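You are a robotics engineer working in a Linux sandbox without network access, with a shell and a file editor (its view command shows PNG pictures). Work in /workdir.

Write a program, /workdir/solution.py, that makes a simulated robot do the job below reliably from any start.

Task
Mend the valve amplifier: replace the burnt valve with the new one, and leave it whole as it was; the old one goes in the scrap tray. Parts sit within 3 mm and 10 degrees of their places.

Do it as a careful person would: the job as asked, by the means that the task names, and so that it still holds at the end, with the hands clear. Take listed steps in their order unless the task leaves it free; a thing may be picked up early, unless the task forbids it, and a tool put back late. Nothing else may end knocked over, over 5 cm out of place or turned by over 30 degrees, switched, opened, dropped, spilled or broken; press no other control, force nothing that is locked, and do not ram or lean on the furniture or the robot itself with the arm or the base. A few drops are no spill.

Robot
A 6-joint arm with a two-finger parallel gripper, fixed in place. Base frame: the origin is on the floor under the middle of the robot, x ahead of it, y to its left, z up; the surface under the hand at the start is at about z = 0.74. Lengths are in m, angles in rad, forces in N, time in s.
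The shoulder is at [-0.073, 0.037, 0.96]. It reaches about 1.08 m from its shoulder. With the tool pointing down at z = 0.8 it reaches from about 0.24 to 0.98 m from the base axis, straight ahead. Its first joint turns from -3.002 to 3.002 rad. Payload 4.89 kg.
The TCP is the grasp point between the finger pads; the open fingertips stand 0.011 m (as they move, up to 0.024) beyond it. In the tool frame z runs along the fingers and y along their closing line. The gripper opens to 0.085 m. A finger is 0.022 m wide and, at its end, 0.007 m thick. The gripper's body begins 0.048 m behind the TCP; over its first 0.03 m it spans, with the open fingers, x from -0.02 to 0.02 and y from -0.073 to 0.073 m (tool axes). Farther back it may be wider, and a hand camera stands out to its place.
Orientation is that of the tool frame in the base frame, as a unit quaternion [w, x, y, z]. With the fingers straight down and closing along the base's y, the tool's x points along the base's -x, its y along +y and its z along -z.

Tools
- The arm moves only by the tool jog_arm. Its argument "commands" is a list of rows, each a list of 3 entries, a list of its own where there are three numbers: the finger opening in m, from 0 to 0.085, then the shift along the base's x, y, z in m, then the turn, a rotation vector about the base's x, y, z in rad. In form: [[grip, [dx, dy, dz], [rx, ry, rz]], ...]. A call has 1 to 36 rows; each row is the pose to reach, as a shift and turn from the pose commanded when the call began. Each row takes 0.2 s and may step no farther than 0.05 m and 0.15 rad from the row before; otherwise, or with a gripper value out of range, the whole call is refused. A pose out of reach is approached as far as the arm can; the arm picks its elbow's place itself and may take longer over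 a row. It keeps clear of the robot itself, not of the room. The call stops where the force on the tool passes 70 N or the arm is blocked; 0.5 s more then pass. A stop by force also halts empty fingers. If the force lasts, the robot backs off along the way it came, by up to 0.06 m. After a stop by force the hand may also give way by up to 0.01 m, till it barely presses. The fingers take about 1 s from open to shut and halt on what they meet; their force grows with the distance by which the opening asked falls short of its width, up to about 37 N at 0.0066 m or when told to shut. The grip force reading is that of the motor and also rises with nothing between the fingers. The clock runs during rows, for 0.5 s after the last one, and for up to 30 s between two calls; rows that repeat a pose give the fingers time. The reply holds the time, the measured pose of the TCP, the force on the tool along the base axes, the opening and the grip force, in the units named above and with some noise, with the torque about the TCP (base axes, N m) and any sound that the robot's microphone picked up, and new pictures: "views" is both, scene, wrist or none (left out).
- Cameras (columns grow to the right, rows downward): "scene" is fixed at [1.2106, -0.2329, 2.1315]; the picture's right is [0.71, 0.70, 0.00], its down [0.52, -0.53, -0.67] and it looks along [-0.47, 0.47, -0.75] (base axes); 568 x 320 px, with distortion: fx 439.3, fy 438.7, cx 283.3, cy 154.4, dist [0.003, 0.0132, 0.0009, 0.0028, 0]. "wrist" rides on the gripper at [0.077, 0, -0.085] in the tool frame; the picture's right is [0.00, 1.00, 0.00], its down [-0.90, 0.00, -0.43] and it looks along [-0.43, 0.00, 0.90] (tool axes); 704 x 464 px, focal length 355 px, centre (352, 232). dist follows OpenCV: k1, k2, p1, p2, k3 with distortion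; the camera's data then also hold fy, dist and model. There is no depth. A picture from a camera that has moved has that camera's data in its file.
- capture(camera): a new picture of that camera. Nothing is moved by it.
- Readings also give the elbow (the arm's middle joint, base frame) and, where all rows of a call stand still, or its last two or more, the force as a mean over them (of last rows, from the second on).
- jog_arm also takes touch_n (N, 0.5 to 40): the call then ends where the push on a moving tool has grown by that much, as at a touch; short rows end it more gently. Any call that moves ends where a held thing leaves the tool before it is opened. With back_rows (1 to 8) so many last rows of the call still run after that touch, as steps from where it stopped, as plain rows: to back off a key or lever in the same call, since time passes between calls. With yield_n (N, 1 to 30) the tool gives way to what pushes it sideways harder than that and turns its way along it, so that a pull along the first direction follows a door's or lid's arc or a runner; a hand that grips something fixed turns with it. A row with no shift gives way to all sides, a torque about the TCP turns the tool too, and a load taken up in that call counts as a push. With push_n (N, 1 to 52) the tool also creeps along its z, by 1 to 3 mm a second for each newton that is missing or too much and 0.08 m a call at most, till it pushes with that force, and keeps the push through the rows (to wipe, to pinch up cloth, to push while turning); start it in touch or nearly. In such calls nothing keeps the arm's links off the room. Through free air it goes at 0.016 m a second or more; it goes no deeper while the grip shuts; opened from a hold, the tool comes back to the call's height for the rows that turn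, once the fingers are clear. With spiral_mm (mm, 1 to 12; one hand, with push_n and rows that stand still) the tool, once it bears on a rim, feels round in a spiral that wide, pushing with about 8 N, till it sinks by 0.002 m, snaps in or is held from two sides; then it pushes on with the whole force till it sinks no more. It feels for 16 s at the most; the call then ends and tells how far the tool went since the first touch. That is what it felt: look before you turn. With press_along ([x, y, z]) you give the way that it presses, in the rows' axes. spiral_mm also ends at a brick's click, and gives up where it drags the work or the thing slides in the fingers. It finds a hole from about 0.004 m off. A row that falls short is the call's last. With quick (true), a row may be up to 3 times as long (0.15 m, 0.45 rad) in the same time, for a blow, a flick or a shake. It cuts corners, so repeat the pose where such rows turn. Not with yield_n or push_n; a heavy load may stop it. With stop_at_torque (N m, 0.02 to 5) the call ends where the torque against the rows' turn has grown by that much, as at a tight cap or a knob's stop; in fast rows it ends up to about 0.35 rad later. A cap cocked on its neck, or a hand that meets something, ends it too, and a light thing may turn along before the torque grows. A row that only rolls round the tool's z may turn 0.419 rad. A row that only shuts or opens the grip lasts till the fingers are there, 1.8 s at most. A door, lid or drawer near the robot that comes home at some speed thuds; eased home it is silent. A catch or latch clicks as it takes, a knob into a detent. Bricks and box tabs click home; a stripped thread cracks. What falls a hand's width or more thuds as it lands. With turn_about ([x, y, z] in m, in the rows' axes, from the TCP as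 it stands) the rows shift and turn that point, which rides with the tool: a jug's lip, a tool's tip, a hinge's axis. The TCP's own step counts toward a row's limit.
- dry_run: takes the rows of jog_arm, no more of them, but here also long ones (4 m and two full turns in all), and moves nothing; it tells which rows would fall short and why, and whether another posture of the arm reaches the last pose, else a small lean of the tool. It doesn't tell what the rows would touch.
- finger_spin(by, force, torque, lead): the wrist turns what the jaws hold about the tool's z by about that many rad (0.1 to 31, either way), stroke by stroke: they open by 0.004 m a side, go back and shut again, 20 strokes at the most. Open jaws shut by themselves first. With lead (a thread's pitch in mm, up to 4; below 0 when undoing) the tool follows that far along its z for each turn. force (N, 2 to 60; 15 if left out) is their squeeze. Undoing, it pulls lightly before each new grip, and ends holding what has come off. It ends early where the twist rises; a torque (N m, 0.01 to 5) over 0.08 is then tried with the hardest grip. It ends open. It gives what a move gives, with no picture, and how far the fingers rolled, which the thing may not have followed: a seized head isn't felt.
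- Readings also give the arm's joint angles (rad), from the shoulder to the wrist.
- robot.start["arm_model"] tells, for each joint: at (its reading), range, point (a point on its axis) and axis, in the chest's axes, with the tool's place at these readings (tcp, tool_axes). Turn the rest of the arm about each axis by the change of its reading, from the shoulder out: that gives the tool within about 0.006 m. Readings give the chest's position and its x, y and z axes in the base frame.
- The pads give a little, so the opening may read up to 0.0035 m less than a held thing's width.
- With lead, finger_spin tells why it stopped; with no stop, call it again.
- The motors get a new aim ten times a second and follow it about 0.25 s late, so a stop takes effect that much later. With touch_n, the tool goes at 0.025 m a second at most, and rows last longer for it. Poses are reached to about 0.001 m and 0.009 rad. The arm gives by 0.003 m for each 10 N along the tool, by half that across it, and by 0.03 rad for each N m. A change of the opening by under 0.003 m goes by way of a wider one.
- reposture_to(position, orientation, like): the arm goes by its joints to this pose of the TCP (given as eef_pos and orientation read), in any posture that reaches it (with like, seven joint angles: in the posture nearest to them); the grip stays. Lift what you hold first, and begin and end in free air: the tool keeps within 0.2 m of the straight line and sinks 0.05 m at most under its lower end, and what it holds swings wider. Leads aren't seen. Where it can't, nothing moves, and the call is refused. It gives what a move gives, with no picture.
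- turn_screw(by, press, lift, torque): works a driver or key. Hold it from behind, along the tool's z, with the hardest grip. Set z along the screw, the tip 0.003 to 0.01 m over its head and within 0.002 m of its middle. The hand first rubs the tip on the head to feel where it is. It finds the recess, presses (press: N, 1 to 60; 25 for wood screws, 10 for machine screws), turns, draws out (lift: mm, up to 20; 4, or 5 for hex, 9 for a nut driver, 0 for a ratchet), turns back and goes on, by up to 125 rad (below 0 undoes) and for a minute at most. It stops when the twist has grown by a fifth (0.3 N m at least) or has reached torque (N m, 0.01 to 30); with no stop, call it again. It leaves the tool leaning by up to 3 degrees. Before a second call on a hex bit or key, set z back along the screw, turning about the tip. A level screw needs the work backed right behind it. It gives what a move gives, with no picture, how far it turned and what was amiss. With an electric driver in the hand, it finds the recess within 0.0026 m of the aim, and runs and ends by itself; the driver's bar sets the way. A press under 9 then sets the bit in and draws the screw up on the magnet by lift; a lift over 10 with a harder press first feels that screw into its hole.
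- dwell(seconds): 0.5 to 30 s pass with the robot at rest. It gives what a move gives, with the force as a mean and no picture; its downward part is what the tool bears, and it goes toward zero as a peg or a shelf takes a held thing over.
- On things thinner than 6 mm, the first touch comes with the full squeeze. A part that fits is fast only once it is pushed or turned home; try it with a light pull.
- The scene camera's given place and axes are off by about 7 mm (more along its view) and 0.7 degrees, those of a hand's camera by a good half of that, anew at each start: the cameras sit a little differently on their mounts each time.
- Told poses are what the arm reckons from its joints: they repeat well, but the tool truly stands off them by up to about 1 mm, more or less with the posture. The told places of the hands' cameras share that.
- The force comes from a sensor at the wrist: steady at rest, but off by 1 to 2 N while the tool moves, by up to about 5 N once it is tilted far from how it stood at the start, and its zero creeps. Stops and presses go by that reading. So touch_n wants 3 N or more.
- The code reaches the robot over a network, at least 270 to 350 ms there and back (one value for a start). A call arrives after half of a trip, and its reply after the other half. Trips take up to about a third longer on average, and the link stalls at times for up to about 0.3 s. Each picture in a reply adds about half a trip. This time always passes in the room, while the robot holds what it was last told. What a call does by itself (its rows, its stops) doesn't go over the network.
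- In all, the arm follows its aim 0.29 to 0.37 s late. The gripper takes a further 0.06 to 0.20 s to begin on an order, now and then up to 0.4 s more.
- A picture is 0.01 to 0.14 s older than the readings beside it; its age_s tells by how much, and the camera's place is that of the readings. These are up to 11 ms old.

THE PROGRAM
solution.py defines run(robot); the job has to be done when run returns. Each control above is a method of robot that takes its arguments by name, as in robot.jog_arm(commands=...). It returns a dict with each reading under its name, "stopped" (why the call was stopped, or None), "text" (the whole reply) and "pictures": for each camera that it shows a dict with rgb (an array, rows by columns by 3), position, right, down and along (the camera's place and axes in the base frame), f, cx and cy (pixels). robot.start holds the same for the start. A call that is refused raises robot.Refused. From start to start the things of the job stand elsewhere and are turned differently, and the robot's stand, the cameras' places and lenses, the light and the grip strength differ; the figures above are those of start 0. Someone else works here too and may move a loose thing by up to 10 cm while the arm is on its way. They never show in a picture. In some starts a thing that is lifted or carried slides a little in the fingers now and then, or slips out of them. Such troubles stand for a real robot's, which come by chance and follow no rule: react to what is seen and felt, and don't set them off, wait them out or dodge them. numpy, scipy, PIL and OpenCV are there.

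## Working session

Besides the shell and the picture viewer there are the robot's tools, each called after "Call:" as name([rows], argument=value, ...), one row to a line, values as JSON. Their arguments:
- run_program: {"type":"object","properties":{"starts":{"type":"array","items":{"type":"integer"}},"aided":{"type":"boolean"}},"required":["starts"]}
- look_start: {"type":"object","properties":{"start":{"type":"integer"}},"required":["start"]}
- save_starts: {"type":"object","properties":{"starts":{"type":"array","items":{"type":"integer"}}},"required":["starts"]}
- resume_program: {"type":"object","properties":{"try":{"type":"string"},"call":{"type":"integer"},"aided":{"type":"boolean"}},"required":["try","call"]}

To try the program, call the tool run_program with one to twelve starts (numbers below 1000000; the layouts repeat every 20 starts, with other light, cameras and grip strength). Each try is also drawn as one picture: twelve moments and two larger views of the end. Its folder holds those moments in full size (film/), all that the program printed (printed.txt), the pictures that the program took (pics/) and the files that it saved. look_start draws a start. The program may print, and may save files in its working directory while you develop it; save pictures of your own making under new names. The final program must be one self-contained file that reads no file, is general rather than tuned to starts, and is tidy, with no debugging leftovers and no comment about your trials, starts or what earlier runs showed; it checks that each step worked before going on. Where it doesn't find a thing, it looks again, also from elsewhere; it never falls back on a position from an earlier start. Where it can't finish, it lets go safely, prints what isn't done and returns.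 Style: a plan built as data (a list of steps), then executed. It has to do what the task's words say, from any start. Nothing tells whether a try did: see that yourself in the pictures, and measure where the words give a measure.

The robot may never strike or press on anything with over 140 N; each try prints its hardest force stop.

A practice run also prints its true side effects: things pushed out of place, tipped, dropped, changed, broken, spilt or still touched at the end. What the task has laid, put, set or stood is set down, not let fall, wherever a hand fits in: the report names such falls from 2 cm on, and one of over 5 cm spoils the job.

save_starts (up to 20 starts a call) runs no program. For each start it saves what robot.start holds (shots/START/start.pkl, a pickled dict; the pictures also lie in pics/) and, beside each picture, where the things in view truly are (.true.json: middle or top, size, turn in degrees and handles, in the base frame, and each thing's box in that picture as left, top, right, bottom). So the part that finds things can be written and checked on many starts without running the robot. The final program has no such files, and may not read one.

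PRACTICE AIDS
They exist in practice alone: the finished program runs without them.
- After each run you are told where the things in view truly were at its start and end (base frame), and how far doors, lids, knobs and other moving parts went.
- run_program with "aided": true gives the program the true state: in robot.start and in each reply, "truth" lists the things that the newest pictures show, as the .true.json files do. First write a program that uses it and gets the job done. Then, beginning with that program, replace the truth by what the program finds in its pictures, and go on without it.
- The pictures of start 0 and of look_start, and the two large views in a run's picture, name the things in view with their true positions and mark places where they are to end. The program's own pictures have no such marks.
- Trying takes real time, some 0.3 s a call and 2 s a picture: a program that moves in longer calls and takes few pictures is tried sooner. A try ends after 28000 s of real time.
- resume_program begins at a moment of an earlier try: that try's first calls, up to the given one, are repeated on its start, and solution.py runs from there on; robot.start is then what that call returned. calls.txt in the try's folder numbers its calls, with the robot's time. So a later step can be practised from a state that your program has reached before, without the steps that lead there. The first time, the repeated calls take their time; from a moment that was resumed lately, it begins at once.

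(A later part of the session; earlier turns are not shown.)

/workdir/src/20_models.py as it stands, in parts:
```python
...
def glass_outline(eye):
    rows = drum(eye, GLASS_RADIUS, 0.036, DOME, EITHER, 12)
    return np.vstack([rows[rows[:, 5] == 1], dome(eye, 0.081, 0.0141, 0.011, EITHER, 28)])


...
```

```bash
cd /workdir && cat src/50_arm.py src/60_job.py
```

```text
# --------------------------------------------------------------------- arm

BRISK, GENTLE, SLOW, CREEP = 0.04, 0.02, 0.004, 0.001   # longest shift in a row
UPPER_ARM, FOREARM = 0.425, 0.392
EASY_REACH = 0.6


class Arm:
    """The robot's controls in terms of hand poses."""

    def __init__(self, robot):
        self.robot = robot
        self.reply = robot.start
        self.shoulder = np.add(robot.start["chest position"], robot.start["arm_model"]["point"][0])
        self.aim = self.pose
        self.opening = WIDE
        self.mounting = np.eye(4)
        self.heard = ""

    @property
    def pose(self):
        w, *xyz = self.reply["orientation"]
        return shift(*self.reply["eef_pos"]) @ turn(Rotation.from_quat([*xyz, w]).as_rotvec())

    @property
    def width(self):
        return self.reply["gripper_width"]

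    @property
    def holding(self):
        return self.opening == 0 and self.width > 0.017 and self.reply["grasp_force"] > 5

    def azimuth(self, hand):
        """The angle of the first joint."""
        wrist = placed(hand, Z * -WRIST) - self.shoulder
        return heading(wrist) - np.arcsin(min(1.0, 0.134 / norm(wrist[:2])))

    def wrist_balls(self, hand):
        """Balls that fill the wrist and the forearm's end; None if the pose is out of reach."""
        azimuth = self.azimuth(hand)
        across = turn(Z * azimuth)[:3, 1]
        link = np.cross(across, hand[:3, 2])
        last = placed(hand, Z * -WRIST)
        middle = last + 0.1 * link / norm(link)
        first = middle - 0.127 * across
        span = first - self.shoulder
        if (norm(link) < 0.3 or link @ hand[:3, 0] < np.cos(2.97) * norm(link)
                or not 0.2 < norm(span) < UPPER_ARM + FOREARM - 0.005):
            return None
        bend = np.arccos((UPPER_ARM ** 2 + span @ span - FOREARM ** 2) / (2 * UPPER_ARM * norm(span)))
        lean = np.arcsin(span[2] / norm(span)) + bend - QUARTER
        if lean > min(0.25, 0.85 - 0.45 * abs(azimuth)):    # the upper arm would meet the robot's body
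            return None
        centres = np.vstack([np.linspace(last, middle, 3), np.linspace(middle, first, 4),
                             np.linspace(first, first - 0.3 * span, 4)])
        return np.column_stack([centres, np.full(len(centres), 0.06)])

    def polar(self, hand):
        """A pose as bearing and distance from the shoulder, height, and angles within the last joint's range."""
        (look, pitch, roll), azimuth, out = hand_angles(hand), self.azimuth(hand), hand[:2, 3] - self.shoulder[:2]
        return np.array([heading(out), norm(out), hand[2, 3], azimuth + wrap(look - azimuth), pitch, roll])

    def from_polar(self, bearing, distance, height, *angles):
        return hand_pose(placed(shift(*self.shoulder[:2], height) @ turn(Z * bearing), distance * X), *angles)

    def eased(self, hand, share, height):
        """The pose raised to this height and moved by this share towards an easy posture."""
        state = self.polar(hand)
        state[[1, 4]] += share * ((EASY_REACH, 0) - state[[1, 4]])
        state[2] = max(state[2], height)
        return self.from_polar(*state)

    def between(self, start, goal, step):
        """Poses along a move that curves round the robot; a fast one begins and ends softly."""
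        first, last = self.polar(start), self.polar(goal)
        way = last - first
        count = max(norm(way[:3] * (max(first[1], last[1]), 1, 1)) / step, np.abs(way[3:]).sum() / 0.12)
        if step > SLOW:
            shares = np.sin(np.linspace(0, QUARTER, int(count * QUARTER) + 2)[1:]) ** 2
        else:
            shares = np.linspace(0, 1, int(count) + 2)[1:]
        return [self.from_polar(*state) for state in first + shares[:, None] * way]

    def follow(self, poses, **options):
        """Go through the poses; tells whether a stop that the options ask for ended the move."""
        loaded = self.holding
        for first in range(0, len(poses), 24):
            stretch = poses[first:first + 24]
            rows = [[self.opening, (pose - self.aim)[:3, 3].tolist(), untwist(pose @ inv(self.aim))[3:].tolist()]
                    for pose in stretch]
            self.reply = self.robot.jog_arm(commands=rows, **options)
            self.heard += str(self.reply.get("heard", ""))
            stopped, short = self.reply["stopped"], "out of reach" in self.reply["text"]
            if "on the row's line" in self.reply["text"]:
                self.aim = shift(z=(self.pose - self.aim)[2, 3]) @ self.aim
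            else:
                self.aim = self.pose if stopped or short else stretch[-1]
            if loaded and not self.holding:
                raise Setback("the part slipped out of the fingers")
            if short and apart(self.pose, stretch[-1]) > 0.003:
                raise Setback("the arm fell short of its aim")
            if stopped and not options:
                raise Setback(stopped)
            if stopped:
                return True
        return False

    def glide(self, goal, step):
        if np.abs(untwist(inv(self.aim) @ goal)).max() > 0.0002:
            self.follow(self.between(self.aim, goal, step))

    def rise(self, height):
        self.glide(shift(z=height) @ self.aim, SLOW)

    def sink(self, depth, step, force):
        """Go straight down; tells whether a touch with this force ended the move."""
        return self.follow(self.between(self.aim, shift(z=-depth) @ self.aim, step), touch_n=force)

    def feel_in(self):
        """Press down lightly and feel round in a small spiral till the held part sinks."""
        self.follow([self.aim] * 3, push_n=8, spiral_mm=5, press_along=[0, 0, -1])

    def set_fingers(self, opening):
        if opening != self.opening:
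            self.opening = opening
            self.follow([self.aim])

    def look(self):
        return View(self.robot.capture(camera="wrist")["pictures"]["wrist"], self.width, self.mounting)


# --------------------------------------------------------------- the bench

OVERVIEW = hand_pose((0, -0.08, 0.38), QUARTER, -0.2)      # hand poses in the amplifier's frame
FRONT_VIEW = hand_pose((0, -0.05, 0.21), QUARTER, 0.15)
SIDE_VIEWS = [hand_pose((0.05 * side, -0.03, 0.28), QUARTER + 1.27 * side) for side in (-1, 1)]
STANCES = [(0, 0, 0), (0.15, 0.08, 0.4), (-0.15, 0.05, -0.4)]   # shifts and turns of a survey's views
MARGIN = 0.012                  # kept from everything on the way
HOVER = 0.05


@dataclass(eq=False)
class Thing:
    name: str
    solid: list
    outline: Callable = None
    finder: Callable = None
    pose: np.ndarray = None
    seat: np.ndarray = None     # its place in the amplifier's frame
    fitted: bool = False

    def balls(self):
        return np.array([(*point, rounding) for low, high, rounding in self.solid for point in product(
            *(np.linspace(a, b, int(np.ceil((b - a) / 0.02)) + 1) for a, b in zip(low, high)))])


def moved(pose, balls):
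    return np.column_stack([placed(pose, balls[:, :3]), balls[:, 3]])


def gap(balls, solid, pose):
    local = placed(inv(pose), balls[:, :3])
    return min((norm(local - np.clip(local, low, high), axis=1) - balls[:, 3]).min() - rounding
               for low, high, rounding in solid)


class Job:
    """What is known of the bench, and the ways of moving and looking about on it."""

    def __init__(self, robot):
        self.arm = Arm(robot)
        self.amplifier = Thing("amplifier", AMPLIFIER_SOLID, caged_amplifier_outline)
        self.cage = Thing("cage", CAGE_SOLID, cage_outline, find_cages, seat=shift(z=DECK), fitted=True)
        self.valves = [Thing("valve", VALVE_SOLID, seat=shift(x, 0, SOCKET_TOP - SPIGOT), fitted=True)
                       for x in SOCKETS]
        self.burnt = Thing("burnt valve", VALVE_SOLID, burnt_valve_outline,
                           partial(find_valves, burnt_valve_outline, DOME, Y), fitted=True)
        self.new = Thing("new valve", VALVE_SOLID, valve_outline, partial(find_valves, valve_outline, COLLAR, -Y))
        self.tray = Thing("scrap tray", TRAY_SOLID, tray_outline)
        self.stand = Thing("stand", STAND_SOLID, stand_outline)
        self.leaflet = Thing("leaflet", LEAFLET_SOLID)
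        self.fixtures = [Thing("bench", BENCH_SOLID, pose=shift(z=BENCH)),
                         Thing("robot", ROBOT_SOLID, pose=shift(*self.arm.shoulder))]
        self.map = None
        self.held = None
        self.grasp = None           # the hand in the held part's frame
        self.failures = []          # hand poses at which something went wrong
        self.vain_surveys = 0

    @property
    def things(self):
        return [self.amplifier, self.cage, *self.valves, self.burnt, self.new,
                self.tray, self.stand, self.leaflet, *self.fixtures]

    def place_amplifier(self, pose):
        self.amplifier.pose = pose
        for part in self.things:
            if part.fitted and part.seat is not None:
                part.pose = pose @ part.seat

    def gaps(self, hand, opening, ignore=None, load=None):
        """Distances of the arm, and of the balls `load`, from all obstacles; -1 if out of reach."""
        wrist = self.arm.wrist_balls(hand)
        if wrist is None:
            return np.array([-1.0])
        own = hand_balls(round(opening, 3))
        balls = np.vstack([wrist, moved(hand, own if load is None else np.vstack([own, load]))])
        return np.array([gap(balls, thing.solid, thing.pose) for thing in self.things
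                         if thing.pose is not None and thing is not ignore])

    def clear(self, poses):
        load = moved(inv(self.grasp), self.held.balls()) if self.held else None
        return all(self.gaps(pose, self.arm.width, self.held, load).min() > MARGIN for pose in poses)

    def lifted_clear(self, hand):
        for height in np.arange(0, 0.3, 0.01):
            if self.clear([shift(z=height) @ hand]):
                return shift(z=height) @ hand
        raise Setback("the hand cannot get clear")

    def travel(self, goal):
        """Up, across at the lowest clear height, and down; if need be by way of easier postures."""
        arm = self.arm
        ends = self.lifted_clear(arm.aim), self.lifted_clear(goal)
        for share, height in product((0, 0.5, 1), np.arange(min(end[2, 3] for end in ends), BENCH + 0.6, 0.01)):
            corners = [arm.eased(end, share, height) for end in ends]
            route = [ends[0], *corners, ends[1]]
            if all(self.clear(arm.between(a, b, GENTLE)) for a, b in zip(route, route[1:])):
                for corner in route if share else corners:
                    arm.glide(corner, GENTLE if self.held else BRISK)
                arm.glide(goal, GENTLE)
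                return
        raise Setback("the arm has no clear way")

    def look_from(self, hand):
        """A picture from the nearest pose that is clear and within reach."""
        inward = (self.arm.shoulder - hand[:3, 3]) * (1, 1, 0)
        for up, back, swing in sorted(product(np.arange(0, 0.2, 0.02), np.arange(-0.2, 0.3, 0.02), (0, 0.3, -0.3)),
                                      key=lambda change: np.abs(change) @ (1, 1, 0.1)):
            pose = shift(*(up * Z + back * inward / norm(inward))) @ hand @ turn(Z * swing)
            if self.clear([pose]):
                self.travel(pose)
                return self.arm.look()
        raise Setback("the camera cannot get to a viewpoint")

    def close_up(self, point, side):
        """A slanted picture of a point, from this angle round it."""
        look = heading(point - self.arm.shoulder) + side
        return self.look_from(hand_pose(point, look, 0.25) @ shift(-0.01, 0, -0.17))

    def admits(self, views, floor, point):
        """Whether a loose part may be at this point on this floor, with two views to show it."""
        body = np.array([[*point[:2], BENCH + DECK / 2, 0]])
        on_amplifier = gap(body, AMPLIFIER_SOLID, self.amplifier.pose) <= 0
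        return (on_amplifier == (floor > BENCH) and self.map.holds(point)
                and gap(body, LEAFLET_SOLID, self.leaflet.pose) > 0 and sum(view.shows(point) for view in views) > 1)

    def examine(self, part, guess):
        """Look at a loose part from two sides; tells whether it is there."""
        part.pose = guess
        views = [self.close_up(placed(guess, Z * VALVE_MIDDLE), side) for side in (-0.6, 0.9)]
        (flat, on_floor), (askew, loose) = (refine(views, part.outline, guess, freedom, (12, 8, 6, 4, 3, 2, 2))
                                            for freedom in (resting(guess), LOOSE))
        part.pose = askew if loose > on_floor + 0.12 else flat
        return max(on_floor, loose) > 0.45

    def confirm(self, thing, view, least=0.4):
        """Bring a thing's pose up to date from a picture of where it was."""
        freedom = STEADY if thing is self.amplifier else resting(thing.pose)
        pose = best(ranked([refine([view], thing.outline, thing.pose, freedom, (*wide, 5, 3, 2, 2))
                            for wide in ((), (14, 9))]), least)
        if pose is None:
            raise Setback(f"the {thing.name} is no longer where it was")
        if thing is self.amplifier:
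            self.place_amplifier(pose)
        thing.pose = pose


def find_amplifier(job):
    """Search the bench, beginning where the scene camera shows the tray."""
    shoulder = job.arm.shoulder
    hint = reddest_place(job.arm.robot.start["pictures"]["scene"])
    ring = [shoulder + placed(turn(Z * angle), 0.62 * X) for angle in np.arange(-2.1, 2.2, 0.3)]
    for place in [hint] + sorted(ring, key=lambda point: norm(point - hint)):
        guess = find_caged_amplifier(job.look_from(hand_pose((*place[:2], BENCH + 0.42), heading(place - shoulder), -0.1)))
        pose = None if guess is None else find_caged_amplifier(job.look_from(guess @ OVERVIEW))
        if pose is not None:
            job.place_amplifier(pose)
            job.leaflet.pose = pose @ shift(y=0.125) @ LEAFLET_LEAN
            return
    raise Setback("the amplifier is not in sight")


def calibrate_camera(job):
    """Fit the wrist camera's mounting to pictures of the amplifier from four sides."""
    guess = job.amplifier.pose
    views = [job.look_from(guess @ stance) for stance in (OVERVIEW, SIDE_VIEWS[0], FRONT_VIEW, SIDE_VIEWS[1])]
    pose, support = refine(views, caged_amplifier_outline, guess, (0.01, 0.01, 0.001, 0, 0, 0.05),
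                           (14, 10, 7, 5, 3, 2, 2), calibrate=True)
    if support < 0.6:
        job.arm.mounting[:] = np.eye(4)
        raise Setback("the pictures of the amplifier do not agree")
    job.place_amplifier(pose)


def survey(job):
    """Find everything anew; after a survey that missed something, from another stance."""
    x, y, yaw = STANCES[job.vain_surveys % len(STANCES)]
    job.vain_surveys += 1
    pose = job.amplifier.pose
    views = [job.look_from(pose @ shift(x, y) @ turn(Z * yaw) @ OVERVIEW)]
    side = np.sign(placed(inv(pose), (job.map or BenchMap(views, pose)).middle)[0])
    views += [job.look_from(pose @ shift(x + side * way, y) @ turn(Z * yaw) @ OVERVIEW) for way in (0.22, 0.46)]

    outlines = caged_amplifier_outline, open_amplifier_outline
    if all(refine(views, outline, pose, STEADY, (3, 2))[1] < 0.6 for outline in outlines):
        pose = best(ranked([fit for outline in outlines for fit in find_nearby(views, outline, pose, 0.003)]), 0.7)
        if pose is not None:
            job.place_amplifier(levelled(pose))
    job.map = BenchMap(views, job.amplifier.pose)
    leaflet = best(find_nearby(views, leaflet_outline, job.amplifier.pose @ shift(y=0.2) @ LEAFLET_LEAN, 0.008), 0.3)
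    job.leaflet.pose = job.leaflet.pose if leaflet is None else leaflet
    job.stand.pose, job.tray.pose = find_stand(views), find_tray(views)
    if job.tray.pose is None:
        raise Setback("the scrap tray is not in sight")
    for part in (job.cage, job.burnt, job.new):
        if not part.fitted and part is not job.held:
            seek(job, part, views)
    job.vain_surveys = 0


def seek(job, part, views):
    """Find a loose part in the views and make sure of it from close by."""
    last, fits = part.pose, []
    if last is not None:
        pose, support = refine(views, part.outline, last, resting(last), (3, 2, 2))
        if support > 0.55 and apart(pose, last) < 0.004:
            return
        fits.append((last, 0.5))
    for floor in (BENCH, BENCH + DECK):
        fits += part.finder(views, floor, partial(job.admits, views, floor))
    others = [other for other in (*job.valves, job.burnt, job.new)
              if other not in (part, job.held) and other.pose is not None and part is not job.cage]
    taken = [placed(other.pose, Z * VALVE_MIDDLE) for other in others]
    for guess, support in ranked(fits):
        middle = placed(guess, Z * VALVE_MIDDLE)
        if support > 0.35 and all(norm(middle - place) > 0.02 for place in taken):
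            turned_round = part is job.cage and guess[:3, 0] @ last[:3, 0] < 0
            if job.examine(part, guess @ turn(Z * np.pi * turned_round)):
                return
            taken.append(middle)
    part.pose = last
    raise Setback(f"the {part.name} is not in sight")
```

```bash
cd /workdir && cat src/70_handle.py
```

```text
# ---------------------------------------------------------- handling parts

def crowding(job, part, hand):
    """How hard it is for the open hand to come down to this pose; infinite where it cannot."""
    if hand[2, 2] > -0.15:
        return np.inf
    total = sum(norm((hand - failed)[:2, 3]) < 0.015 and norm((hand - failed)[:3, :3]) < 0.15
                for failed in job.failures)
    for height in (0, 0.02, HOVER):
        gaps = job.gaps(shift(z=height) @ hand, READY, part)
        if gaps.min() < 0.0005:
            return np.inf
        total += np.exp(-gaps / 0.008).sum()
    return total


def easiest(job, part, poses, grasp):
    """The cost and the pose of the part that suits the grasp best; earlier ones are preferred."""
    return min(((crowding(job, part, pose @ grasp) + 0.1 * rank / len(poses), pose)
                for rank, pose in enumerate(poses)), key=lambda option: option[0])


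def choose_grasp(job, part, poses, grips, targets):
    """One of the part's equivalent poses and a grasp that fits there and at a target, or None."""
    options = []
    for rank, grasp in enumerate(grips):
        here, pose = easiest(job, part, poses, grasp)
        there = easiest(job, part, targets, grasp)[0] if here < np.inf else np.inf
        if there < np.inf:
            options.append((here + there + 0.3 * rank / len(grips), pose, grasp))
    return min(options, key=lambda option: option[0])[1:] if options else None


def take_hold(job, part, choice):
    """Come down round the part, looking again on the way, and shut the fingers on it."""
    if choice is None:
        raise Setback(f"the hand has no room to take the {part.name}")
    arm = job.arm
    part.pose, grasp = choice
    arm.set_fingers(READY)
    job.travel(shift(z=HOVER) @ part.pose @ grasp)
    job.confirm(part, arm.look())
    arm.glide(shift(z=HOVER) @ part.pose @ grasp, SLOW)
    if arm.sink(HOVER, SLOW, 4):
        raise Setback(f"the hand met something on its way to the {part.name}")
    job.confirm(part, arm.look())
    arm.glide(part.pose @ grasp, SLOW)
    arm.set_fingers(0)
    if not arm.holding or arm.width > 2 * VALVE_RADIUS + 0.002:
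        raise Setback(f"the fingers did not get the {part.name}")
    job.held, job.grasp, part.fitted = part, inv(part.pose) @ arm.pose, False
    job.amplifier.outline = caged_amplifier_outline if job.cage.fitted else open_amplifier_outline


def pick(job, part, choice):
    take_hold(job, part, choice)
    job.arm.rise(0.025)


def regauge(job, view):
    """Measure how the held part sits in the fingers by now; tells whether the view showed it."""
    fits = [refine([view], job.held.outline, view.hand @ inv(job.grasp), HELD)]
    if best(fits, 0.65) is None:
        swung = [view.hand @ turn(Y * swing) @ inv(job.grasp) @ turn(Z * roll)
                 for swing in np.linspace(-0.3, 0.3, 21) for roll in np.linspace(-0.16, 0.16, 9)]
        fits += search([view], job.held.outline, swung, 0.018, 0.0015, HELD, 12, view.hand[:3, ::2].T)
    pose = best(ranked(fits), 0.5)
    if pose is not None:
        job.grasp = inv(pose) @ view.hand
    return pose is not None


def offset(job, target):
    """Where the foot of the held part is, seen from the target."""
    return (job.arm.pose @ inv(job.grasp) - target)[:3, 3]


def approach(job, target, height):
    """Line the held part up with the target below it and come down to this height over it."""
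    arm, goal = job.arm, target @ job.grasp
    arm.glide(shift(z=(arm.aim - goal)[2, 3]) @ goal, SLOW)
    if arm.sink(offset(job, target)[2] - height, SLOW, 4):
        raise Setback(f"something is in the way of the {job.held.name}")


def insert(job, target):
    """Lower the held part into its hole or on to its pins; if it meets a rim, feel for them."""
    arm = job.arm
    approach(job, target, 0.02)
    arm.glide(shift(*(0.017 * Z - offset(job, target))) @ arm.aim, SLOW)
    arm.heard = ""
    arm.sink(0.023, CREEP, 5)
    if "snap" not in arm.heard and offset(job, target)[2] > 0.0025:
        arm.feel_in()
    if "snap" not in arm.heard and offset(job, target)[2] > 0.004:
        raise Setback(f"the {job.held.name} does not go in")


def let_go(job, pose):
    job.held.pose, job.held = pose, None
    job.arm.set_fingers(READY)
    job.arm.rise(HOVER)


def put(job, targets, base=None):
    """Set the held part down at the easiest target; one on a `base` follows that as it is seen."""
    cost, target = easiest(job, job.held, targets, job.grasp)
    if cost == np.inf:
        raise Setback(f"the hand has no room to put the {job.held.name} down")
    job.travel(shift(z=0.06 if base else 0.03) @ target @ job.grasp)
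    view = job.arm.look()
    doubt = 0.008 if regauge(job, view) else 0.025
    if base:
        on_base = inv(base.pose) @ target
        job.confirm(base, view)
        target = base.pose @ on_base
    if base is job.stand:
        insert(job, target)
    else:
        approach(job, target, doubt)
        if not job.arm.sink(2 * doubt, CREEP, 3):
            raise Setback(f"nothing bears the {job.held.name}")
    let_go(job, target)


def press_home(job, sight, gauge):
    """Line the held part up with its seat, by pictures from the height `sight` and from close by, and snap it in."""
    arm, part = job.arm, job.held
    job.travel(shift(z=sight) @ job.amplifier.pose @ part.seat @ job.grasp)
    for close in (False, True):
        if close:
            approach(job, job.amplifier.pose @ part.seat, 0.028)
        view = arm.look()
        if not gauge(job, view):
            raise Setback(f"the {part.name} has shifted in the fingers")
        job.confirm(job.amplifier, view, 0.2 if close else 0.4)
    insert(job, job.amplifier.pose @ part.seat)
    arm.sink(0.008, CREEP, 12)
    if "snap" not in arm.heard:
        raise Setback(f"the {part.name} has not snapped in")
    let_go(job, job.amplifier.pose @ part.seat)
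```

```bash
cd /workdir && cat src/80_steps.py; cat dev/mk.sh dev/trace.py dev/resume.py dev/sum.sh dev/ed.py; cat /tmp/t.py
```

```text
# ------------------------------------------------------------------- steps

def bench_spots(job, half_length, half_width):
    """A few free places on the bench that the arm reaches from above, well apart, the best first."""
    chosen = []
    for spot in job.map.spots(half_length, half_width, job.amplifier.pose):
        reach = norm((spot[:3, 3] - job.arm.shoulder)[:2])
        if len(chosen) < 3 and 0.42 < reach < 0.8 and all(apart(spot, other) > 0.03 for other in chosen):
            chosen.append(spot)
    if not chosen:
        raise Setback("the bench has no free place")
    return chosen


def laid(place):
    """The pose of a valve that lies with its middle over this place and its dome towards y."""
    return place @ shift(z=0.015) @ VALVE_ON_SIDE @ shift(z=-VALVE_MIDDLE)


def all_round(poses):
    return [pose @ turn(Z * yaw) for pose in poses for yaw in sorted(wrap(around(16)), key=abs)]


def rolled(valve):
    """A lying valve's poses, turned about its axis till y points down or nearly so."""
    return [valve @ turn(Z * (heading(valve[2]) + QUARTER + lean)) for lean in (0, 0.1, -0.1, 0.2, -0.2, 0.3, -0.3)]


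def stand_new_valve_up(job):
    """A lying valve goes into the stand; out of a tight corner it is first laid in the open."""
    valve = job.new
    for _ in range(4):
        if not job.held and tilt(valve.pose) < 0.2:
            return
        spots = all_round(bench_spots(job, 0.05, 0.05))
        ways = [(SLANTED_GRIPS, spots, None), (CROSS_GRIPS, [laid(spot) for spot in spots], None)]
        if job.stand.pose is not None:
            ways.insert(0, (SLANTED_GRIPS, all_round([job.stand.pose @ shift(z=STAND[2] - SPIGOT)]), job.stand))
        for grips, targets, base in ways:
            choice = None if job.held else choose_grasp(job, valve, rolled(valve.pose), grips, targets)
            if choice:
                pick(job, valve, choice)
            if job.held and easiest(job, valve, targets, job.grasp)[0] < np.inf:
                put(job, targets, base)
                break
        else:
            raise Setback("the hand has no room to stand the new valve up")
        if not job.examine(valve, valve.pose):
            raise Setback("the new valve has not stayed where it was put")
    raise Setback("the new valve does not stay upright")


def right_cage(job):
    """A cage on its side is tipped back on to its foot about its lower edge."""
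    cage, arm = job.cage, job.arm
    if tilt(cage.pose) < 0.8:
        return
    low = -np.sign(cage.pose[2, 1])
    edge = shift(y=low * CAGE[1])
    stages = [edge @ turn(X * low * angle) @ inv(edge) for angle in np.linspace(0, tilt(cage.pose), 25)]
    grips = [turn(Z * QUARTER * (1 - low)) @ grasp for grasp in SLANTED_KNOB_GRIPS]
    take_hold(job, cage, choose_grasp(job, cage, [cage.pose], grips, [cage.pose @ stages[-1]]))
    arm.follow([cage.pose @ stage @ job.grasp for stage in stages[1:]])
    let_go(job, levelled(cage.pose @ stages[-1]))
    if not job.examine(cage, cage.pose) or tilt(cage.pose) > 0.2:
        raise Setback("the cage does not stand")


def take_cage_off(job):
    """The cage is to stand on the bench, well away from the amplifier."""
    cage = job.cage
    if apart(cage.pose, job.amplifier.pose) < 0.25 or apart(cage.pose, job.new.pose) < 0.14:
        pick(job, cage, choose_grasp(job, cage, [cage.pose], KNOB_GRIPS, bench_spots(job, 0.107, 0.03)))
        park_cage(job)
        job.confirm(cage, job.arm.look())


def tell_burnt_valve(job):
    index = find_burnt_socket(job.look_from(job.amplifier.pose @ FRONT_VIEW), [valve.pose for valve in job.valves])
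    if index is None:
        raise Setback("no valve looks burnt")
    job.burnt.seat = job.new.seat = job.valves.pop(index).seat
    job.place_amplifier(job.amplifier.pose)


def lies_in_tray(job, valve):
    ends = placed(inv(job.tray.pose) @ valve.pose, [Z * COLLAR, Z * DOME])
    return (np.abs(ends) < TRAY).all()


def scrap_burnt_valve(job):
    valve = job.burnt
    places = [laid(job.tray.pose @ turn(Z * (side * QUARTER + slew)) @ shift(y=-0.012, z=TRAY_FLOOR))
              for slew in (0, 0.25, -0.25) for side in (1, -1)]
    if not job.held:
        if lies_in_tray(job, valve):
            return
        if tilt(valve.pose) < 0.8:
            pick(job, valve, choose_grasp(job, valve, all_round([valve.pose]), SLANTED_GRIPS, places))
        else:
            pick(job, valve, choose_grasp(job, valve, rolled(valve.pose), CROSS_GRIPS + SLANTED_GRIPS, places))
    put(job, places, job.tray)


def check_scrap(job):
    views = [job.close_up(job.tray.pose[:3, 3] + Z * TRAY[2], side) for side in (-0.6, 0.9)]
    seek(job, job.burnt, views)
    if not lies_in_tray(job, job.burnt):
        raise Setback("the burnt valve is not in the scrap tray")


def read_stripe(view, valve):
    """The valve's pose with its stripe towards -y, or None where the view does not show it."""
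    turned = find_stripe(view, valve)
    return None if turned is None else refine([view], striped_valve_outline, turned, HELD, (4, 3, 2))[0]


def regauge_by_stripe(job, view):
    striped = read_stripe(view, view.hand @ inv(job.grasp)) if regauge(job, view) else None
    if striped is not None:
        job.grasp = inv(striped) @ view.hand
    return striped is not None


def fit_new_valve(job):
    """The valve is taken from above with its stripe towards the camera."""
    valve = job.new
    for side in (0.9, -0.6, -2.1, 2.4, 0.15, 1.65, -1.35):
        view = job.close_up(placed(valve.pose, Z * COLLAR), side)
        striped = read_stripe(view, valve.pose)
        if striped is not None:
            break
        job.confirm(valve, view)
    else:
        raise Setback("the new valve's stripe is not in sight")
    valve.pose = levelled(valve.pose @ turn(Z * untwist(inv(valve.pose) @ striped)[5]))
    pick(job, valve, choose_grasp(job, valve, [valve.pose], TOP_GRIPS, [job.amplifier.pose @ valve.seat]))
    press_home(job, HOVER, regauge_by_stripe)


def put_cage_back(job):
    cage = job.cage
    pick(job, cage, choose_grasp(job, cage, [cage.pose], KNOB_GRIPS, [job.amplifier.pose @ cage.seat]))
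    press_home(job, 0.1, regauge)


def check_seated(job, part, outline):
    """Measure the part against its place on the amplifier."""
    view = job.look_from(job.amplifier.pose @ shift(part.seat[0, 3]) @ FRONT_VIEW)
    job.confirm(job.amplifier, view)
    home = job.amplifier.pose @ part.seat
    pose, support = refine([view], outline, home, (0.003, 0.0005, 0.003, 0.005, 0.02, 0.2), (8, 5, 3, 2, 2))
    off = untwist(inv(home) @ pose)
    print(f"The {part.name} sits {1000 * norm(off[:3]):.1f} mm and {np.degrees(norm(off[3:])):.1f} degrees off.")
    if support < 0.45 or norm(off[:3]) > 0.003 or norm(off[3:]) > np.radians(6):
        raise Setback(f"the {part.name} does not sit right")
    part.pose, part.fitted = home, True


def check_new_valve(job):
    check_seated(job, job.new, striped_valve_outline)


def check_cage(job):
    check_seated(job, job.cage, cage_outline)


def withdraw(job):
    job.look_from(job.amplifier.pose @ shift(y=-0.1) @ OVERVIEW)


def back_off(job):
    """After a setback: note what was lost and get the hand free."""
    arm = job.arm
    if job.held and not arm.holding:
        job.held.pose, job.held = arm.pose @ inv(job.grasp), None
    else:
        job.failures.append(arm.pose)
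    if not job.held:
        arm.set_fingers(max(READY, arm.opening))
    arm.glide(job.lifted_clear(arm.aim), SLOW)


def park_cage(job):
    """In the hand the cage hides most of the bench."""
    if job.held is job.cage:
        put(job, bench_spots(job, 0.107, 0.03))


def lay_valve_down(job):
    if job.held:
        spots = all_round(bench_spots(job, 0.05, 0.05))
        put(job, [laid(spot) for spot in spots] + spots)


# -------------------------------------------------------------------- plan

@dataclass
class Step:
    goal: str
    actions: tuple                                      # the last ones check the outcome
    recovery: tuple = (back_off, park_cage, survey)     # run before each further attempt
    attempts: int = 6


PLAN = [
    Step("find the amplifier", (find_amplifier, calibrate_camera), (back_off,), 3),
    Step("find the new valve and the scrap tray", (survey,), (back_off,)),
    Step("stand the new valve ready", (stand_new_valve_up,)),
    Step("take the cage off", (right_cage, take_cage_off)),
    Step("tell which valve is burnt", (tell_burnt_valve,)),
    Step("lay the burnt valve in the scrap tray", (scrap_burnt_valve, check_scrap)),
    Step("press the new valve home, stripe to the arrow", (stand_new_valve_up, fit_new_valve, check_new_valve)),
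    Step("put the cage back", (right_cage, put_cage_back, check_cage)),
    Step("take the hand away", (withdraw,), (back_off,)),
]
GIVE_UP = Step("let go safely", (back_off, park_cage, lay_valve_down), (), 3)


def carry_out(job, step):
    for attempt in range(step.attempts):
        try:
            for action in (step.recovery if attempt else ()) + step.actions:
                action(job)
            return True
        except (Setback, job.arm.robot.Refused) as setback:
            print(f"Setback ({step.goal}): {setback}.")
    return False


def run(robot):
    job = Job(robot)
    for number, step in enumerate(PLAN):
        if not carry_out(job, step):
            carry_out(job, GIVE_UP)
            print("Not done: " + "; ".join(left.goal for left in PLAN[number:]) + ".")
            return
    print("Done.")
cd /workdir; cat src/*.py $@ > solution.py; python3 -c "import ast;ast.parse(open('/workdir/solution.py').read())" && python3 solution.py && wc -l solution.py


# ---- development tracing (never part of the final file)
import warnings; warnings.simplefilter('ignore')
import pickle as _pk, time as _tm, traceback as _tb
np.set_printoptions(precision=4,suppress=True,linewidth=200)
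_S=dict(n=0,calls=0,truth=None,job=None)
def _U(p): return None if p is None else (untwist(p)*[1000,1000,1000,57.3,57.3,57.3]).round(1).tolist()
def _H(p): return np.r_[p[:3,3]*1000,np.degrees(hand_angles(p))].round(1).tolist()
class _Robot:
    def __init__(s,r): s.r=r; s.start=r.start; s.Refused=r.Refused
    def jog_arm(s,**k):
        _S['calls']+=1
        r=s.r.jog_arm(**k); w,*q=r['orientation']; p=shift(*r['eef_pos'])@turn(Rotation.from_quat([*q,w]).as_rotvec())
        print('   jog',_S['calls'],'t',r['t'],len(k['commands']),k.get('touch_n',''),_H(p),'w',r['gripper_width'],r['grasp_force'],'F',r.get('mean force',r['force']),r.get('heard',''),(r['stopped'] or '')[:40])
        return r
    def capture(s,**k):
        _S['calls']+=1
        r=s.r.capture(**k); j=_S['job']
        _pk.dump(dict(pic=r['pictures']['wrist'],read={k:v for k,v in j.arm.reply.items() if k!='pictures'},truth=r.get('truth'),mount=j.arm.mounting.copy(),poses={t.name:t.pose for t in j.things},grasp=j.grasp),open(f"v{_S['calls']:03d}.pkl",'wb'))
        t=r.get('truth'); o=''
        if t:
            t=[x for x in t if x['name'] in('valve','valve cage','burnt valve','scrap')][2:]; t=[f"{x['name']} {x.get('centre',x.get('top'))} {x['yaw']} {x.get('tilt')}" for x in t]
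            o=' | '.join(x for x in t if x not in (_S['truth'] or ())); _S['truth']=t
        print('   pic',_S['calls'],o)
        return r
    def __getattr__(s,n):
        _S['calls']+=1
        return getattr(s.r,n)
def _wrapf(name):
    f=globals()[name]
    def g(*a,**k):
        t=_tm.process_time(); r=f(*a,**k); c=_tb.extract_stack()[-2].name
        if name=='refine':
            if c not in('search','find_caged_amplifier') and _tb.extract_stack()[-3].name not in('search','find_caged_amplifier'): print('  fit',c,a[1].__name__[:-8],round(r[1],2),_U(r[0]),'d',_U(inv(a[2])@r[0]))
        elif name=='search': print('  search',a[1].__name__[:-8],len(a[2]),[(_U(p)[:3],round(float(s),2)) for p,s in r[:2]],round(_tm.process_time()-t,1))
        elif name=='choose_grasp': print('  choose',a[1].name,r and (_H(r[0]@r[1]),_H(r[1])),round(_tm.process_time()-t,1))
        elif name=='carry_out': print('STEP',a[1].goal,r,'call',_S['calls'])
        return r
    globals()[name]=g
for _n in('refine','search','choose_grasp','carry_out'): _wrapf(_n)
_init=Job.__init__
def _ji(s,r): _init(s,r); _S['job']=s
Job.__init__=_ji
def _snap(f):
    def g(job):
        r=job.arm.robot; job.arm.robot=None; m=job.map; job.map=None
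        st=dict(things={k:[(t.pose,t.seat,t.fitted) for t in (v if isinstance(v,list) else [v])] for k,v in vars(job).items() if k in('amplifier','cage','valves','burnt','new','tray','stand','leaflet')},
            held=job.held and job.held.name,grasp=job.grasp,failures=job.failures,aim=job.arm.aim,opening=job.arm.opening,mount=job.arm.mounting,action=f.__name__,step=_S.get('step'),
            map=m and dict(middle=m.middle,rim=m.rim,room=m.room.astype('f2'),g0=m.grid[0,0]))
        job.arm.robot=r; job.map=m
        if _S.get('snapped')!=_S['calls']: _pk.dump(st,open(f"s{_S['calls']:03d}.pkl",'wb'))
        _S['snapped']=_S['calls']
        print(' >',f.__name__,_S['calls'])
        return f(job)
    g.__name__=f.__name__
    return g
for _s in PLAN+[GIVE_UP]: _s.actions=tuple(map(_snap,_s.actions)); _s.recovery=tuple(map(_snap,_s.recovery))
_co=carry_out
def carry_out(job,step):
    _S['step']=step.goal
    return _co(job,step)
_run=run
def run(robot):
    try: _run(_Robot(robot))
    except Exception: print(_tb.format_exc()); raise
    finally: print(' '*3000)
# usage: resume.py RUN CALL [extra.py]: builds solution.py that goes on from that state
import sys,pickle,zlib,base64,os
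b=base64.b64encode(zlib.compress(open(f'/workdir/runs/{sys.argv[1]}/s{int(sys.argv[2]):03d}.pkl','rb').read())).decode()
open('/tmp/res.py','w').write(f'''
import zlib as _z,base64 as _b
_st=_pk.loads(_z.decompress(_b.b64decode("{b}")))
_S['calls']={int(sys.argv[2])}
_ji0=Job.__init__
def _ji2(job,r):
    _ji0(job,r)
    job.valves=job.valves[:len(_st['things']['valves'])]
    for k,l in _st['things'].items():
        v=getattr(job,k)
        for t,x in zip(v if isinstance(v,list) else [v],l): t.pose,t.seat,t.fitted=x
    job.held=next((t for t in job.things if t.name==_st['held']),None); job.grasp=_st['grasp']; job.failures=_st['failures']
    job.arm.aim=_st['aim']; job.arm.opening=_st['opening']; job.arm.mounting[:]=_st['mount']
    job.amplifier.outline=caged_amplifier_outline if job.cage.fitted else open_amplifier_outline
    if _st['map']:
        m=job.map=BenchMap.__new__(BenchMap); d=_st['map']; m.middle=d['middle']; m.rim=d['rim']; m.room=d['room'].astype(float)
        s=np.arange(len(m.room))*m.CELL; m.grid=d['g0']+s[:,None,None]*X+s[:,None]*Y
Job.__init__=_ji2
PLAN[:]=PLAN[[s.goal for s in PLAN].index(_st['step']):]
_p=PLAN[0]; _all=_p.recovery+_p.actions; _names=[a.__name__ for a in _all]; _first=list(_all[_names.index(_st['action']):]); _acts=_p.actions
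def _go(job):
    todo=list(_first) or _acts; _first.clear()
    for a in todo: a(job)
_p.actions=(_go,)
''')
os.system('sh /workdir/dev/mk.sh dev/trace.py /tmp/res.py '+' '.join(sys.argv[3:]))
for d in /workdir/runs/$1_*; do echo "== $(basename $d) $(wc -l < $d/calls.txt)"; grep -v '^ \|True call' $d/printed.txt | cut -c1-170; done
def sub(f,a,b):
    s=open(f).read(); assert s.count(a)==1,(f,a,s.count(a)); open(f,'w').write(s.replace(a,b))
def cut(f,a,b,new):
    s=open(f).read(); i=s.index(a); j=s.index(b,i+1) if b else len(s); open(f,'w').write(s[:i]+new+s[j:])
exec(open('/workdir/dev/lib.py').read())
import re
ims=[]
for run in ['011_start1','011_start4','011_start15','012_start1','012_start15']:
    txt=open('runs/'+run+'/printed.txt').read(); i=txt.index('confirm stand'); n=int(re.findall(r'pic (\d+)',txt[:i])[-1]); v,=lv(run,n)
    p0=v.hand@inv(v.D['grasp']); p,s=refine([v],valve_outline,p0,HELD); t=[x for x in v.D['truth'] if x['name']=='valve'][-1]
    st=refine([v],stand_outline,v.poses['stand'],FLAT)[0]; ts=[x for x in v.D['truth'] if x['name']=='valve stand'][-1]
    print(run,[(q[:3,:3].T@(placed(q,Z*.046)-t['centre'])*1000).round(1) for q in(p0,p)],round(s,2),'stand',(p[:3,:3].T@(placed(st,Z*.012)-ts['centre'])*1000).round(1))
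    for l in [l for l in txt[i:].split('\n') if 'jog' in l][2:5]: print(l[:130])
    v.raw=np.clip(255*(v.raw/255)**0.6,0,255).astype(np.uint8)
    ims.append(draw(v,[(valve_outline,p)],box=(292,130,412,430),sc=3))
sheet(ims[:4],4)
```

```bash
cd /workdir && cat dev/lib.py && python3 /tmp/t.py | grep start && sed -i 's/dome(eye, 0.081, 0.0141/dome(eye, 0.080, 0.0141/' src/20_models.py && python3 /tmp/t.py | grep start
```

```text
import glob,pickle,sys,time
from PIL import Image
for _f in sorted(glob.glob('/workdir/src/*.py')): exec(compile(open(_f).read(),_f,'exec'))
np.set_printoptions(precision=4,suppress=True,linewidth=170)
def load(run,name,mounting,k=0):
    fs=sorted(glob.glob(f'/workdir/runs/{run}/*{name}.pkl'))
    if not fs: return None
    D=pickle.load(open(fs[k],'rb')); v=View(D['pic'],D['read']['gripper_width'],mounting); v.raw=D['pic']['rgb']; v.read=D['read']
    t=D['truth']; v.truth={x['name']:x for x in t}; vs=[x for x in t if x['name']=='valve']
    v.truth['new']=vs[2] if len(vs)>2 else None; v.amp=shift(*vs[1]['centre'][:2],0.74)
    return v
def draw(v,items,box=None,sc=2,mask=False):
    im=v.raw.copy()
    if mask: im[~v.unblocked,2]=150
    im=cv2.resize(im,None,fx=sc,fy=sc,interpolation=cv2.INTER_CUBIC)
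    for outline,pose in items:
        rows,px,n=v.trace(outline,pose)
        for p,r in zip(px,rows):
            if abs(p).max()<2000: cv2.circle(im,np.rint((p+.5)*sc-.5).astype(int).tolist(),1,{1:(255,0,0),-1:(0,255,0),0:(0,200,255)}[int(r[10])],-1)
    if box is not None:
        if np.isscalar(box):
            c=np.clip(np.median(px,0),box,(704-box,464-box)); box=(c[0]-box,c[1]-box,c[0]+box,c[1]+box)
        b=(np.array(box)*sc).astype(int); im=im[b[1]:b[3],b[0]:b[2]]
    return im
def sheet(ims,cols,f='/tmp/a.png'):
    w=max(i.shape[1] for i in ims);h=max(i.shape[0] for i in ims)
    M=Image.new('RGB',(w*cols,h*((len(ims)+cols-1)//cols)))
    for i,im in enumerate(ims): M.paste(Image.fromarray(im),(i%cols*w,i//cols*h))
    M.save(f)
RUNS=[r.split('/')[-1] for r in sorted(glob.glob('/workdir/runs/00[67]_*'))]
def lv(run,*ns):
    out=[]; m=None
    for n in ns:
        D=pickle.load(open(f'/workdir/runs/{run}/v{n:03d}.pkl','rb'))
        m=D['mount'] if m is None else m
        v=View(D['pic'],D['read']['gripper_width'],m); v.raw=D['pic']['rgb']; v.D=D; v.poses=D['poses']; out.append(v)
    return out
def U(p): return None if p is None else (untwist(p)*[1000,1000,1000,57.3,57.3,57.3]).round(1).tolist()
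def topdown(v,grid):
    px=v.project(grid).astype(np.float32)
    im=cv2.remap(v.raw,px,None,cv2.INTER_LINEAR); im[~v.shows(grid)]=0
    return im
class _R:
    def __init__(s,n): s.start=pickle.load(open(f'/workdir/shots/{n%20}/start.pkl','rb'))
def mkjob(v,n=0):
    job=Job(_R(n)); P=v.poses
    job.place_amplifier(P['amplifier'])
    for t in job.things:
        if t.name!='valve' and P.get(t.name) is not None: t.pose=P[t.name]
    return job
011_start1 [array([ 0.4, -1.2,  2.1]), array([-0.1,  0.9,  0.3])] 0.83 stand [ 0.3 -1.6  0.2]
011_start4 [array([ 0.5,  1.2, -0.9]), array([-0.3,  2.3, -0.7])] 0.69 stand [0.5 0.3 0.3]
011_start15 [array([0.5, 1.8, 0.2]), array([-0.3,  3.9,  0.2])] 0.66 stand [-0.6  1.1 -0. ]
012_start1 [array([ 0.8, -0.6,  1.8]), array([ 0.7,  1.8, -0. ])] 0.85 stand [ 0.5 -1.4  0.1]
012_start15 [array([0.5, 1.2, 0.2]), array([-0.1,  3.5, -0. ])] 0.66 stand [-0.5  0.9  0. ]
011_start1 [array([ 0.4, -1.2,  2.1]), array([-0.1, -0.3,  0.9])] 0.82 stand [ 0.3 -1.6  0.2]
011_start4 [array([ 0.5,  1.2, -0.9]), array([-0.3,  1.2,  0.1])] 0.75 stand [0.5 0.3 0.3]
011_start15 [array([0.5, 1.8, 0.2]), array([-0.3,  2.2,  1. ])] 0.73 stand [-0.6  1.1 -0.1]
012_start1 [array([ 0.8, -0.6,  1.8]), array([0.6, 0.5, 0.7])] 0.84 stand [ 0.5 -1.4  0.1]
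012_start15 [array([0.5, 1.2, 0.2]), array([-0. ,  1.8,  0.8])] 0.72 stand [-0.5  0.9  0. ]
```

```bash
cd /workdir && sed -i 's/dome(eye, 0.080, 0.0141/dome(eye, 0.0793, 0.0141/' src/20_models.py && python3 /tmp/t.py | grep start; grep -n "regauge\|read_stripe\|confirm open" runs/012_start13/printed.txt | head -20; grep -n "pic" runs/012_start13/printed.txt | tail -22 | cut -c1-200
```

```text
011_start1 [array([ 0.4, -1.2,  2.1]), array([-0.2, -1. ,  1.4])] 0.76 stand [ 0.2 -1.6  0.2]
011_start4 [array([ 0.5,  1.2, -0.9]), array([-0.3,  0.1,  0.7])] 0.8 stand [0.5 0.3 0.3]
011_start15 [array([0.5, 1.8, 0.2]), array([-0.5,  3.1,  0.5])] 0.69 stand [-0.5  1.1 -0.1]
012_start1 [array([ 0.8, -0.6,  1.8]), array([ 0.6, -0.7,  1.5])] 0.8 stand [ 0.5 -1.4  0.2]
012_start15 [array([0.5, 1.2, 0.2]), array([-0.4,  1.9,  0.7])] 0.71 stand [-0.5  0.9  0. ]
142:  fit regauge cage 0.88 [70.6, 496.8, 769.6, -1.4, -0.3, -3.0] d [0.2, -1.2, -1.0, -1.3, -0.1, -2.8]
178:  fit regauge burnt_valve 0.84 [541.9, 419.4, 819.3, -40.6, -102.8, 101.5] d [-0.1, 1.2, -0.5, 1.3, 0.5, -0.1]
198:  fit read_stripe striped_valve 0.75 [293.5, 476.3, 740.3, 0.2, -0.4, 74.0] d [0.7, 0.1, 0.2, -0.1, -0.4, -4.0]
217:  fit regauge valve 0.83 [587.4, 518.1, 837.2, 0.6, 0.1, 0.1] d [0.3, -0.3, 1.1, 0.6, -0.0, 0.0]
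218:  fit read_stripe striped_valve 0.8 [587.3, 517.9, 837.3, 0.5, 0.1, 0.6] d [-0.0, -0.2, 0.1, -0.1, 0.0, -1.4]
219:  fit confirm open_amplifier 0.95 [529.7, 518.8, 740.7, 0.0, 0.0, 0.0] d [-0.4, 0.3, 0.0, 0.0, 0.0, 0.1]
220:  fit confirm open_amplifier 0.95 [529.7, 518.8, 740.7, 0.0, 0.0, 0.0] d [-0.4, 0.3, 0.0, 0.0, 0.0, 0.1]
224:  fit regauge valve 0.78 [587.3, 518.1, 814.6, -0.2, 0.2, 0.0] d [-0.2, 0.1, 0.0, 0.0, 0.3, 0.0]
225:  fit read_stripe striped_valve 0.8 [587.3, 517.5, 814.4, -0.8, 0.4, 0.4] d [-0.1, -0.6, -0.2, -0.6, 0.1, 2.4]
226:  fit confirm open_amplifier 0.91 [529.8, 518.8, 740.7, 0.0, 0.0, 0.1] d [0.2, 0.1, 0.0, 0.0, 0.0, 0.0]
227:  fit confirm open_amplifier 0.91 [529.8, 518.8, 740.7, 0.0, 0.0, 0.1] d [0.2, 0.1, 0.0, 0.0, 0.0, 0.0]
238:  fit confirm open_amplifier 0.97 [529.9, 518.7, 740.7, 0.0, 0.0, 0.0] d [0.1, -0.2, 0.0, 0.0, 0.0, -0.1]
239:  fit confirm open_amplifier 0.97 [529.9, 518.7, 740.7, 0.0, 0.0, 0.0] d [0.1, -0.2, 0.0, 0.0, 0.0, -0.1]
263:  fit regauge cage 0.93 [529.5, 518.1, 895.8, -0.4, 0.2, -1.6] d [-0.0, -0.1, -0.5, -0.2, 0.1, -1.6]
264:  fit confirm open_amplifier 0.86 [530.0, 518.6, 740.7, 0.0, 0.0, -0.0] d [0.1, -0.1, 0.0, 0.0, 0.0, -0.0]
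265:  fit confirm open_amplifier 0.86 [530.0, 518.6, 740.7, 0.0, 0.0, -0.0] d [0.1, -0.1, 0.0, 0.0, 0.0, -0.0]
269:  fit regauge cage 0.92 [529.9, 518.4, 824.4, 0.1, -0.1, -0.1] d [0.0, 0.0, -0.0, 0.0, -0.0, -0.0]
270:  fit confirm open_amplifier 0.88 [530.0, 518.5, 740.7, 0.0, 0.0, -0.0] d [-0.1, -0.1, 0.0, 0.0, 0.0, -0.0]
271:  fit confirm open_amplifier 0.88 [530.0, 518.5, 740.7, 0.0, 0.0, -0.0] d [-0.1, -0.1, 0.0, 0.0, 0.0, -0.0]
282:  fit confirm open_amplifier 0.75 [530.0, 518.7, 740.7, 0.0, 0.0, -0.1] d [0.1, 0.2, 0.0, 0.0, 0.0, -0.0]
126:   pic 71 
131:   pic 74 
141:   pic 82 valve cage [0.07, 0.499, 0.827] -3.0 1
148:   pic 88 valve cage [0.07, 0.499, 0.798] 0.0 0
154:   pic 90 
160:   pic 93 
165:   pic 96 
177:   pic 106 burnt valve [0.512, 0.388, 0.821] 140.0 92
189:   pic 114 burnt valve [0.512, 0.386, 0.759] 141.0 92
191:   pic 116 
197:   pic 118 
201:   pic 120 
206:   pic 123 
216:   pic 131 valve [0.588, 0.518, 0.882] 1.0 0
223:   pic 134 valve [0.588, 0.519, 0.86] 0.0 1
237:   pic 143 valve [0.588, 0.52, 0.832] 0.0 0
248:   pic 146 
253:   pic 149 
262:   pic 156 valve cage [0.53, 0.519, 0.953] -2.0 0
268:   pic 159 valve cage [0.53, 0.519, 0.882] 0.0 0
281:   pic 168 valve cage [0.53, 0.52, 0.854] 0.0 0
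289:   pic 170 
```

```bash
cd /workdir && sed -i 's/dome(eye, 0.0793, 0.0141/dome(eye, 0.080, 0.0141/' src/20_models.py && sh dev/mk.sh dev/trace.py
```

```text
1462 solution.py
```

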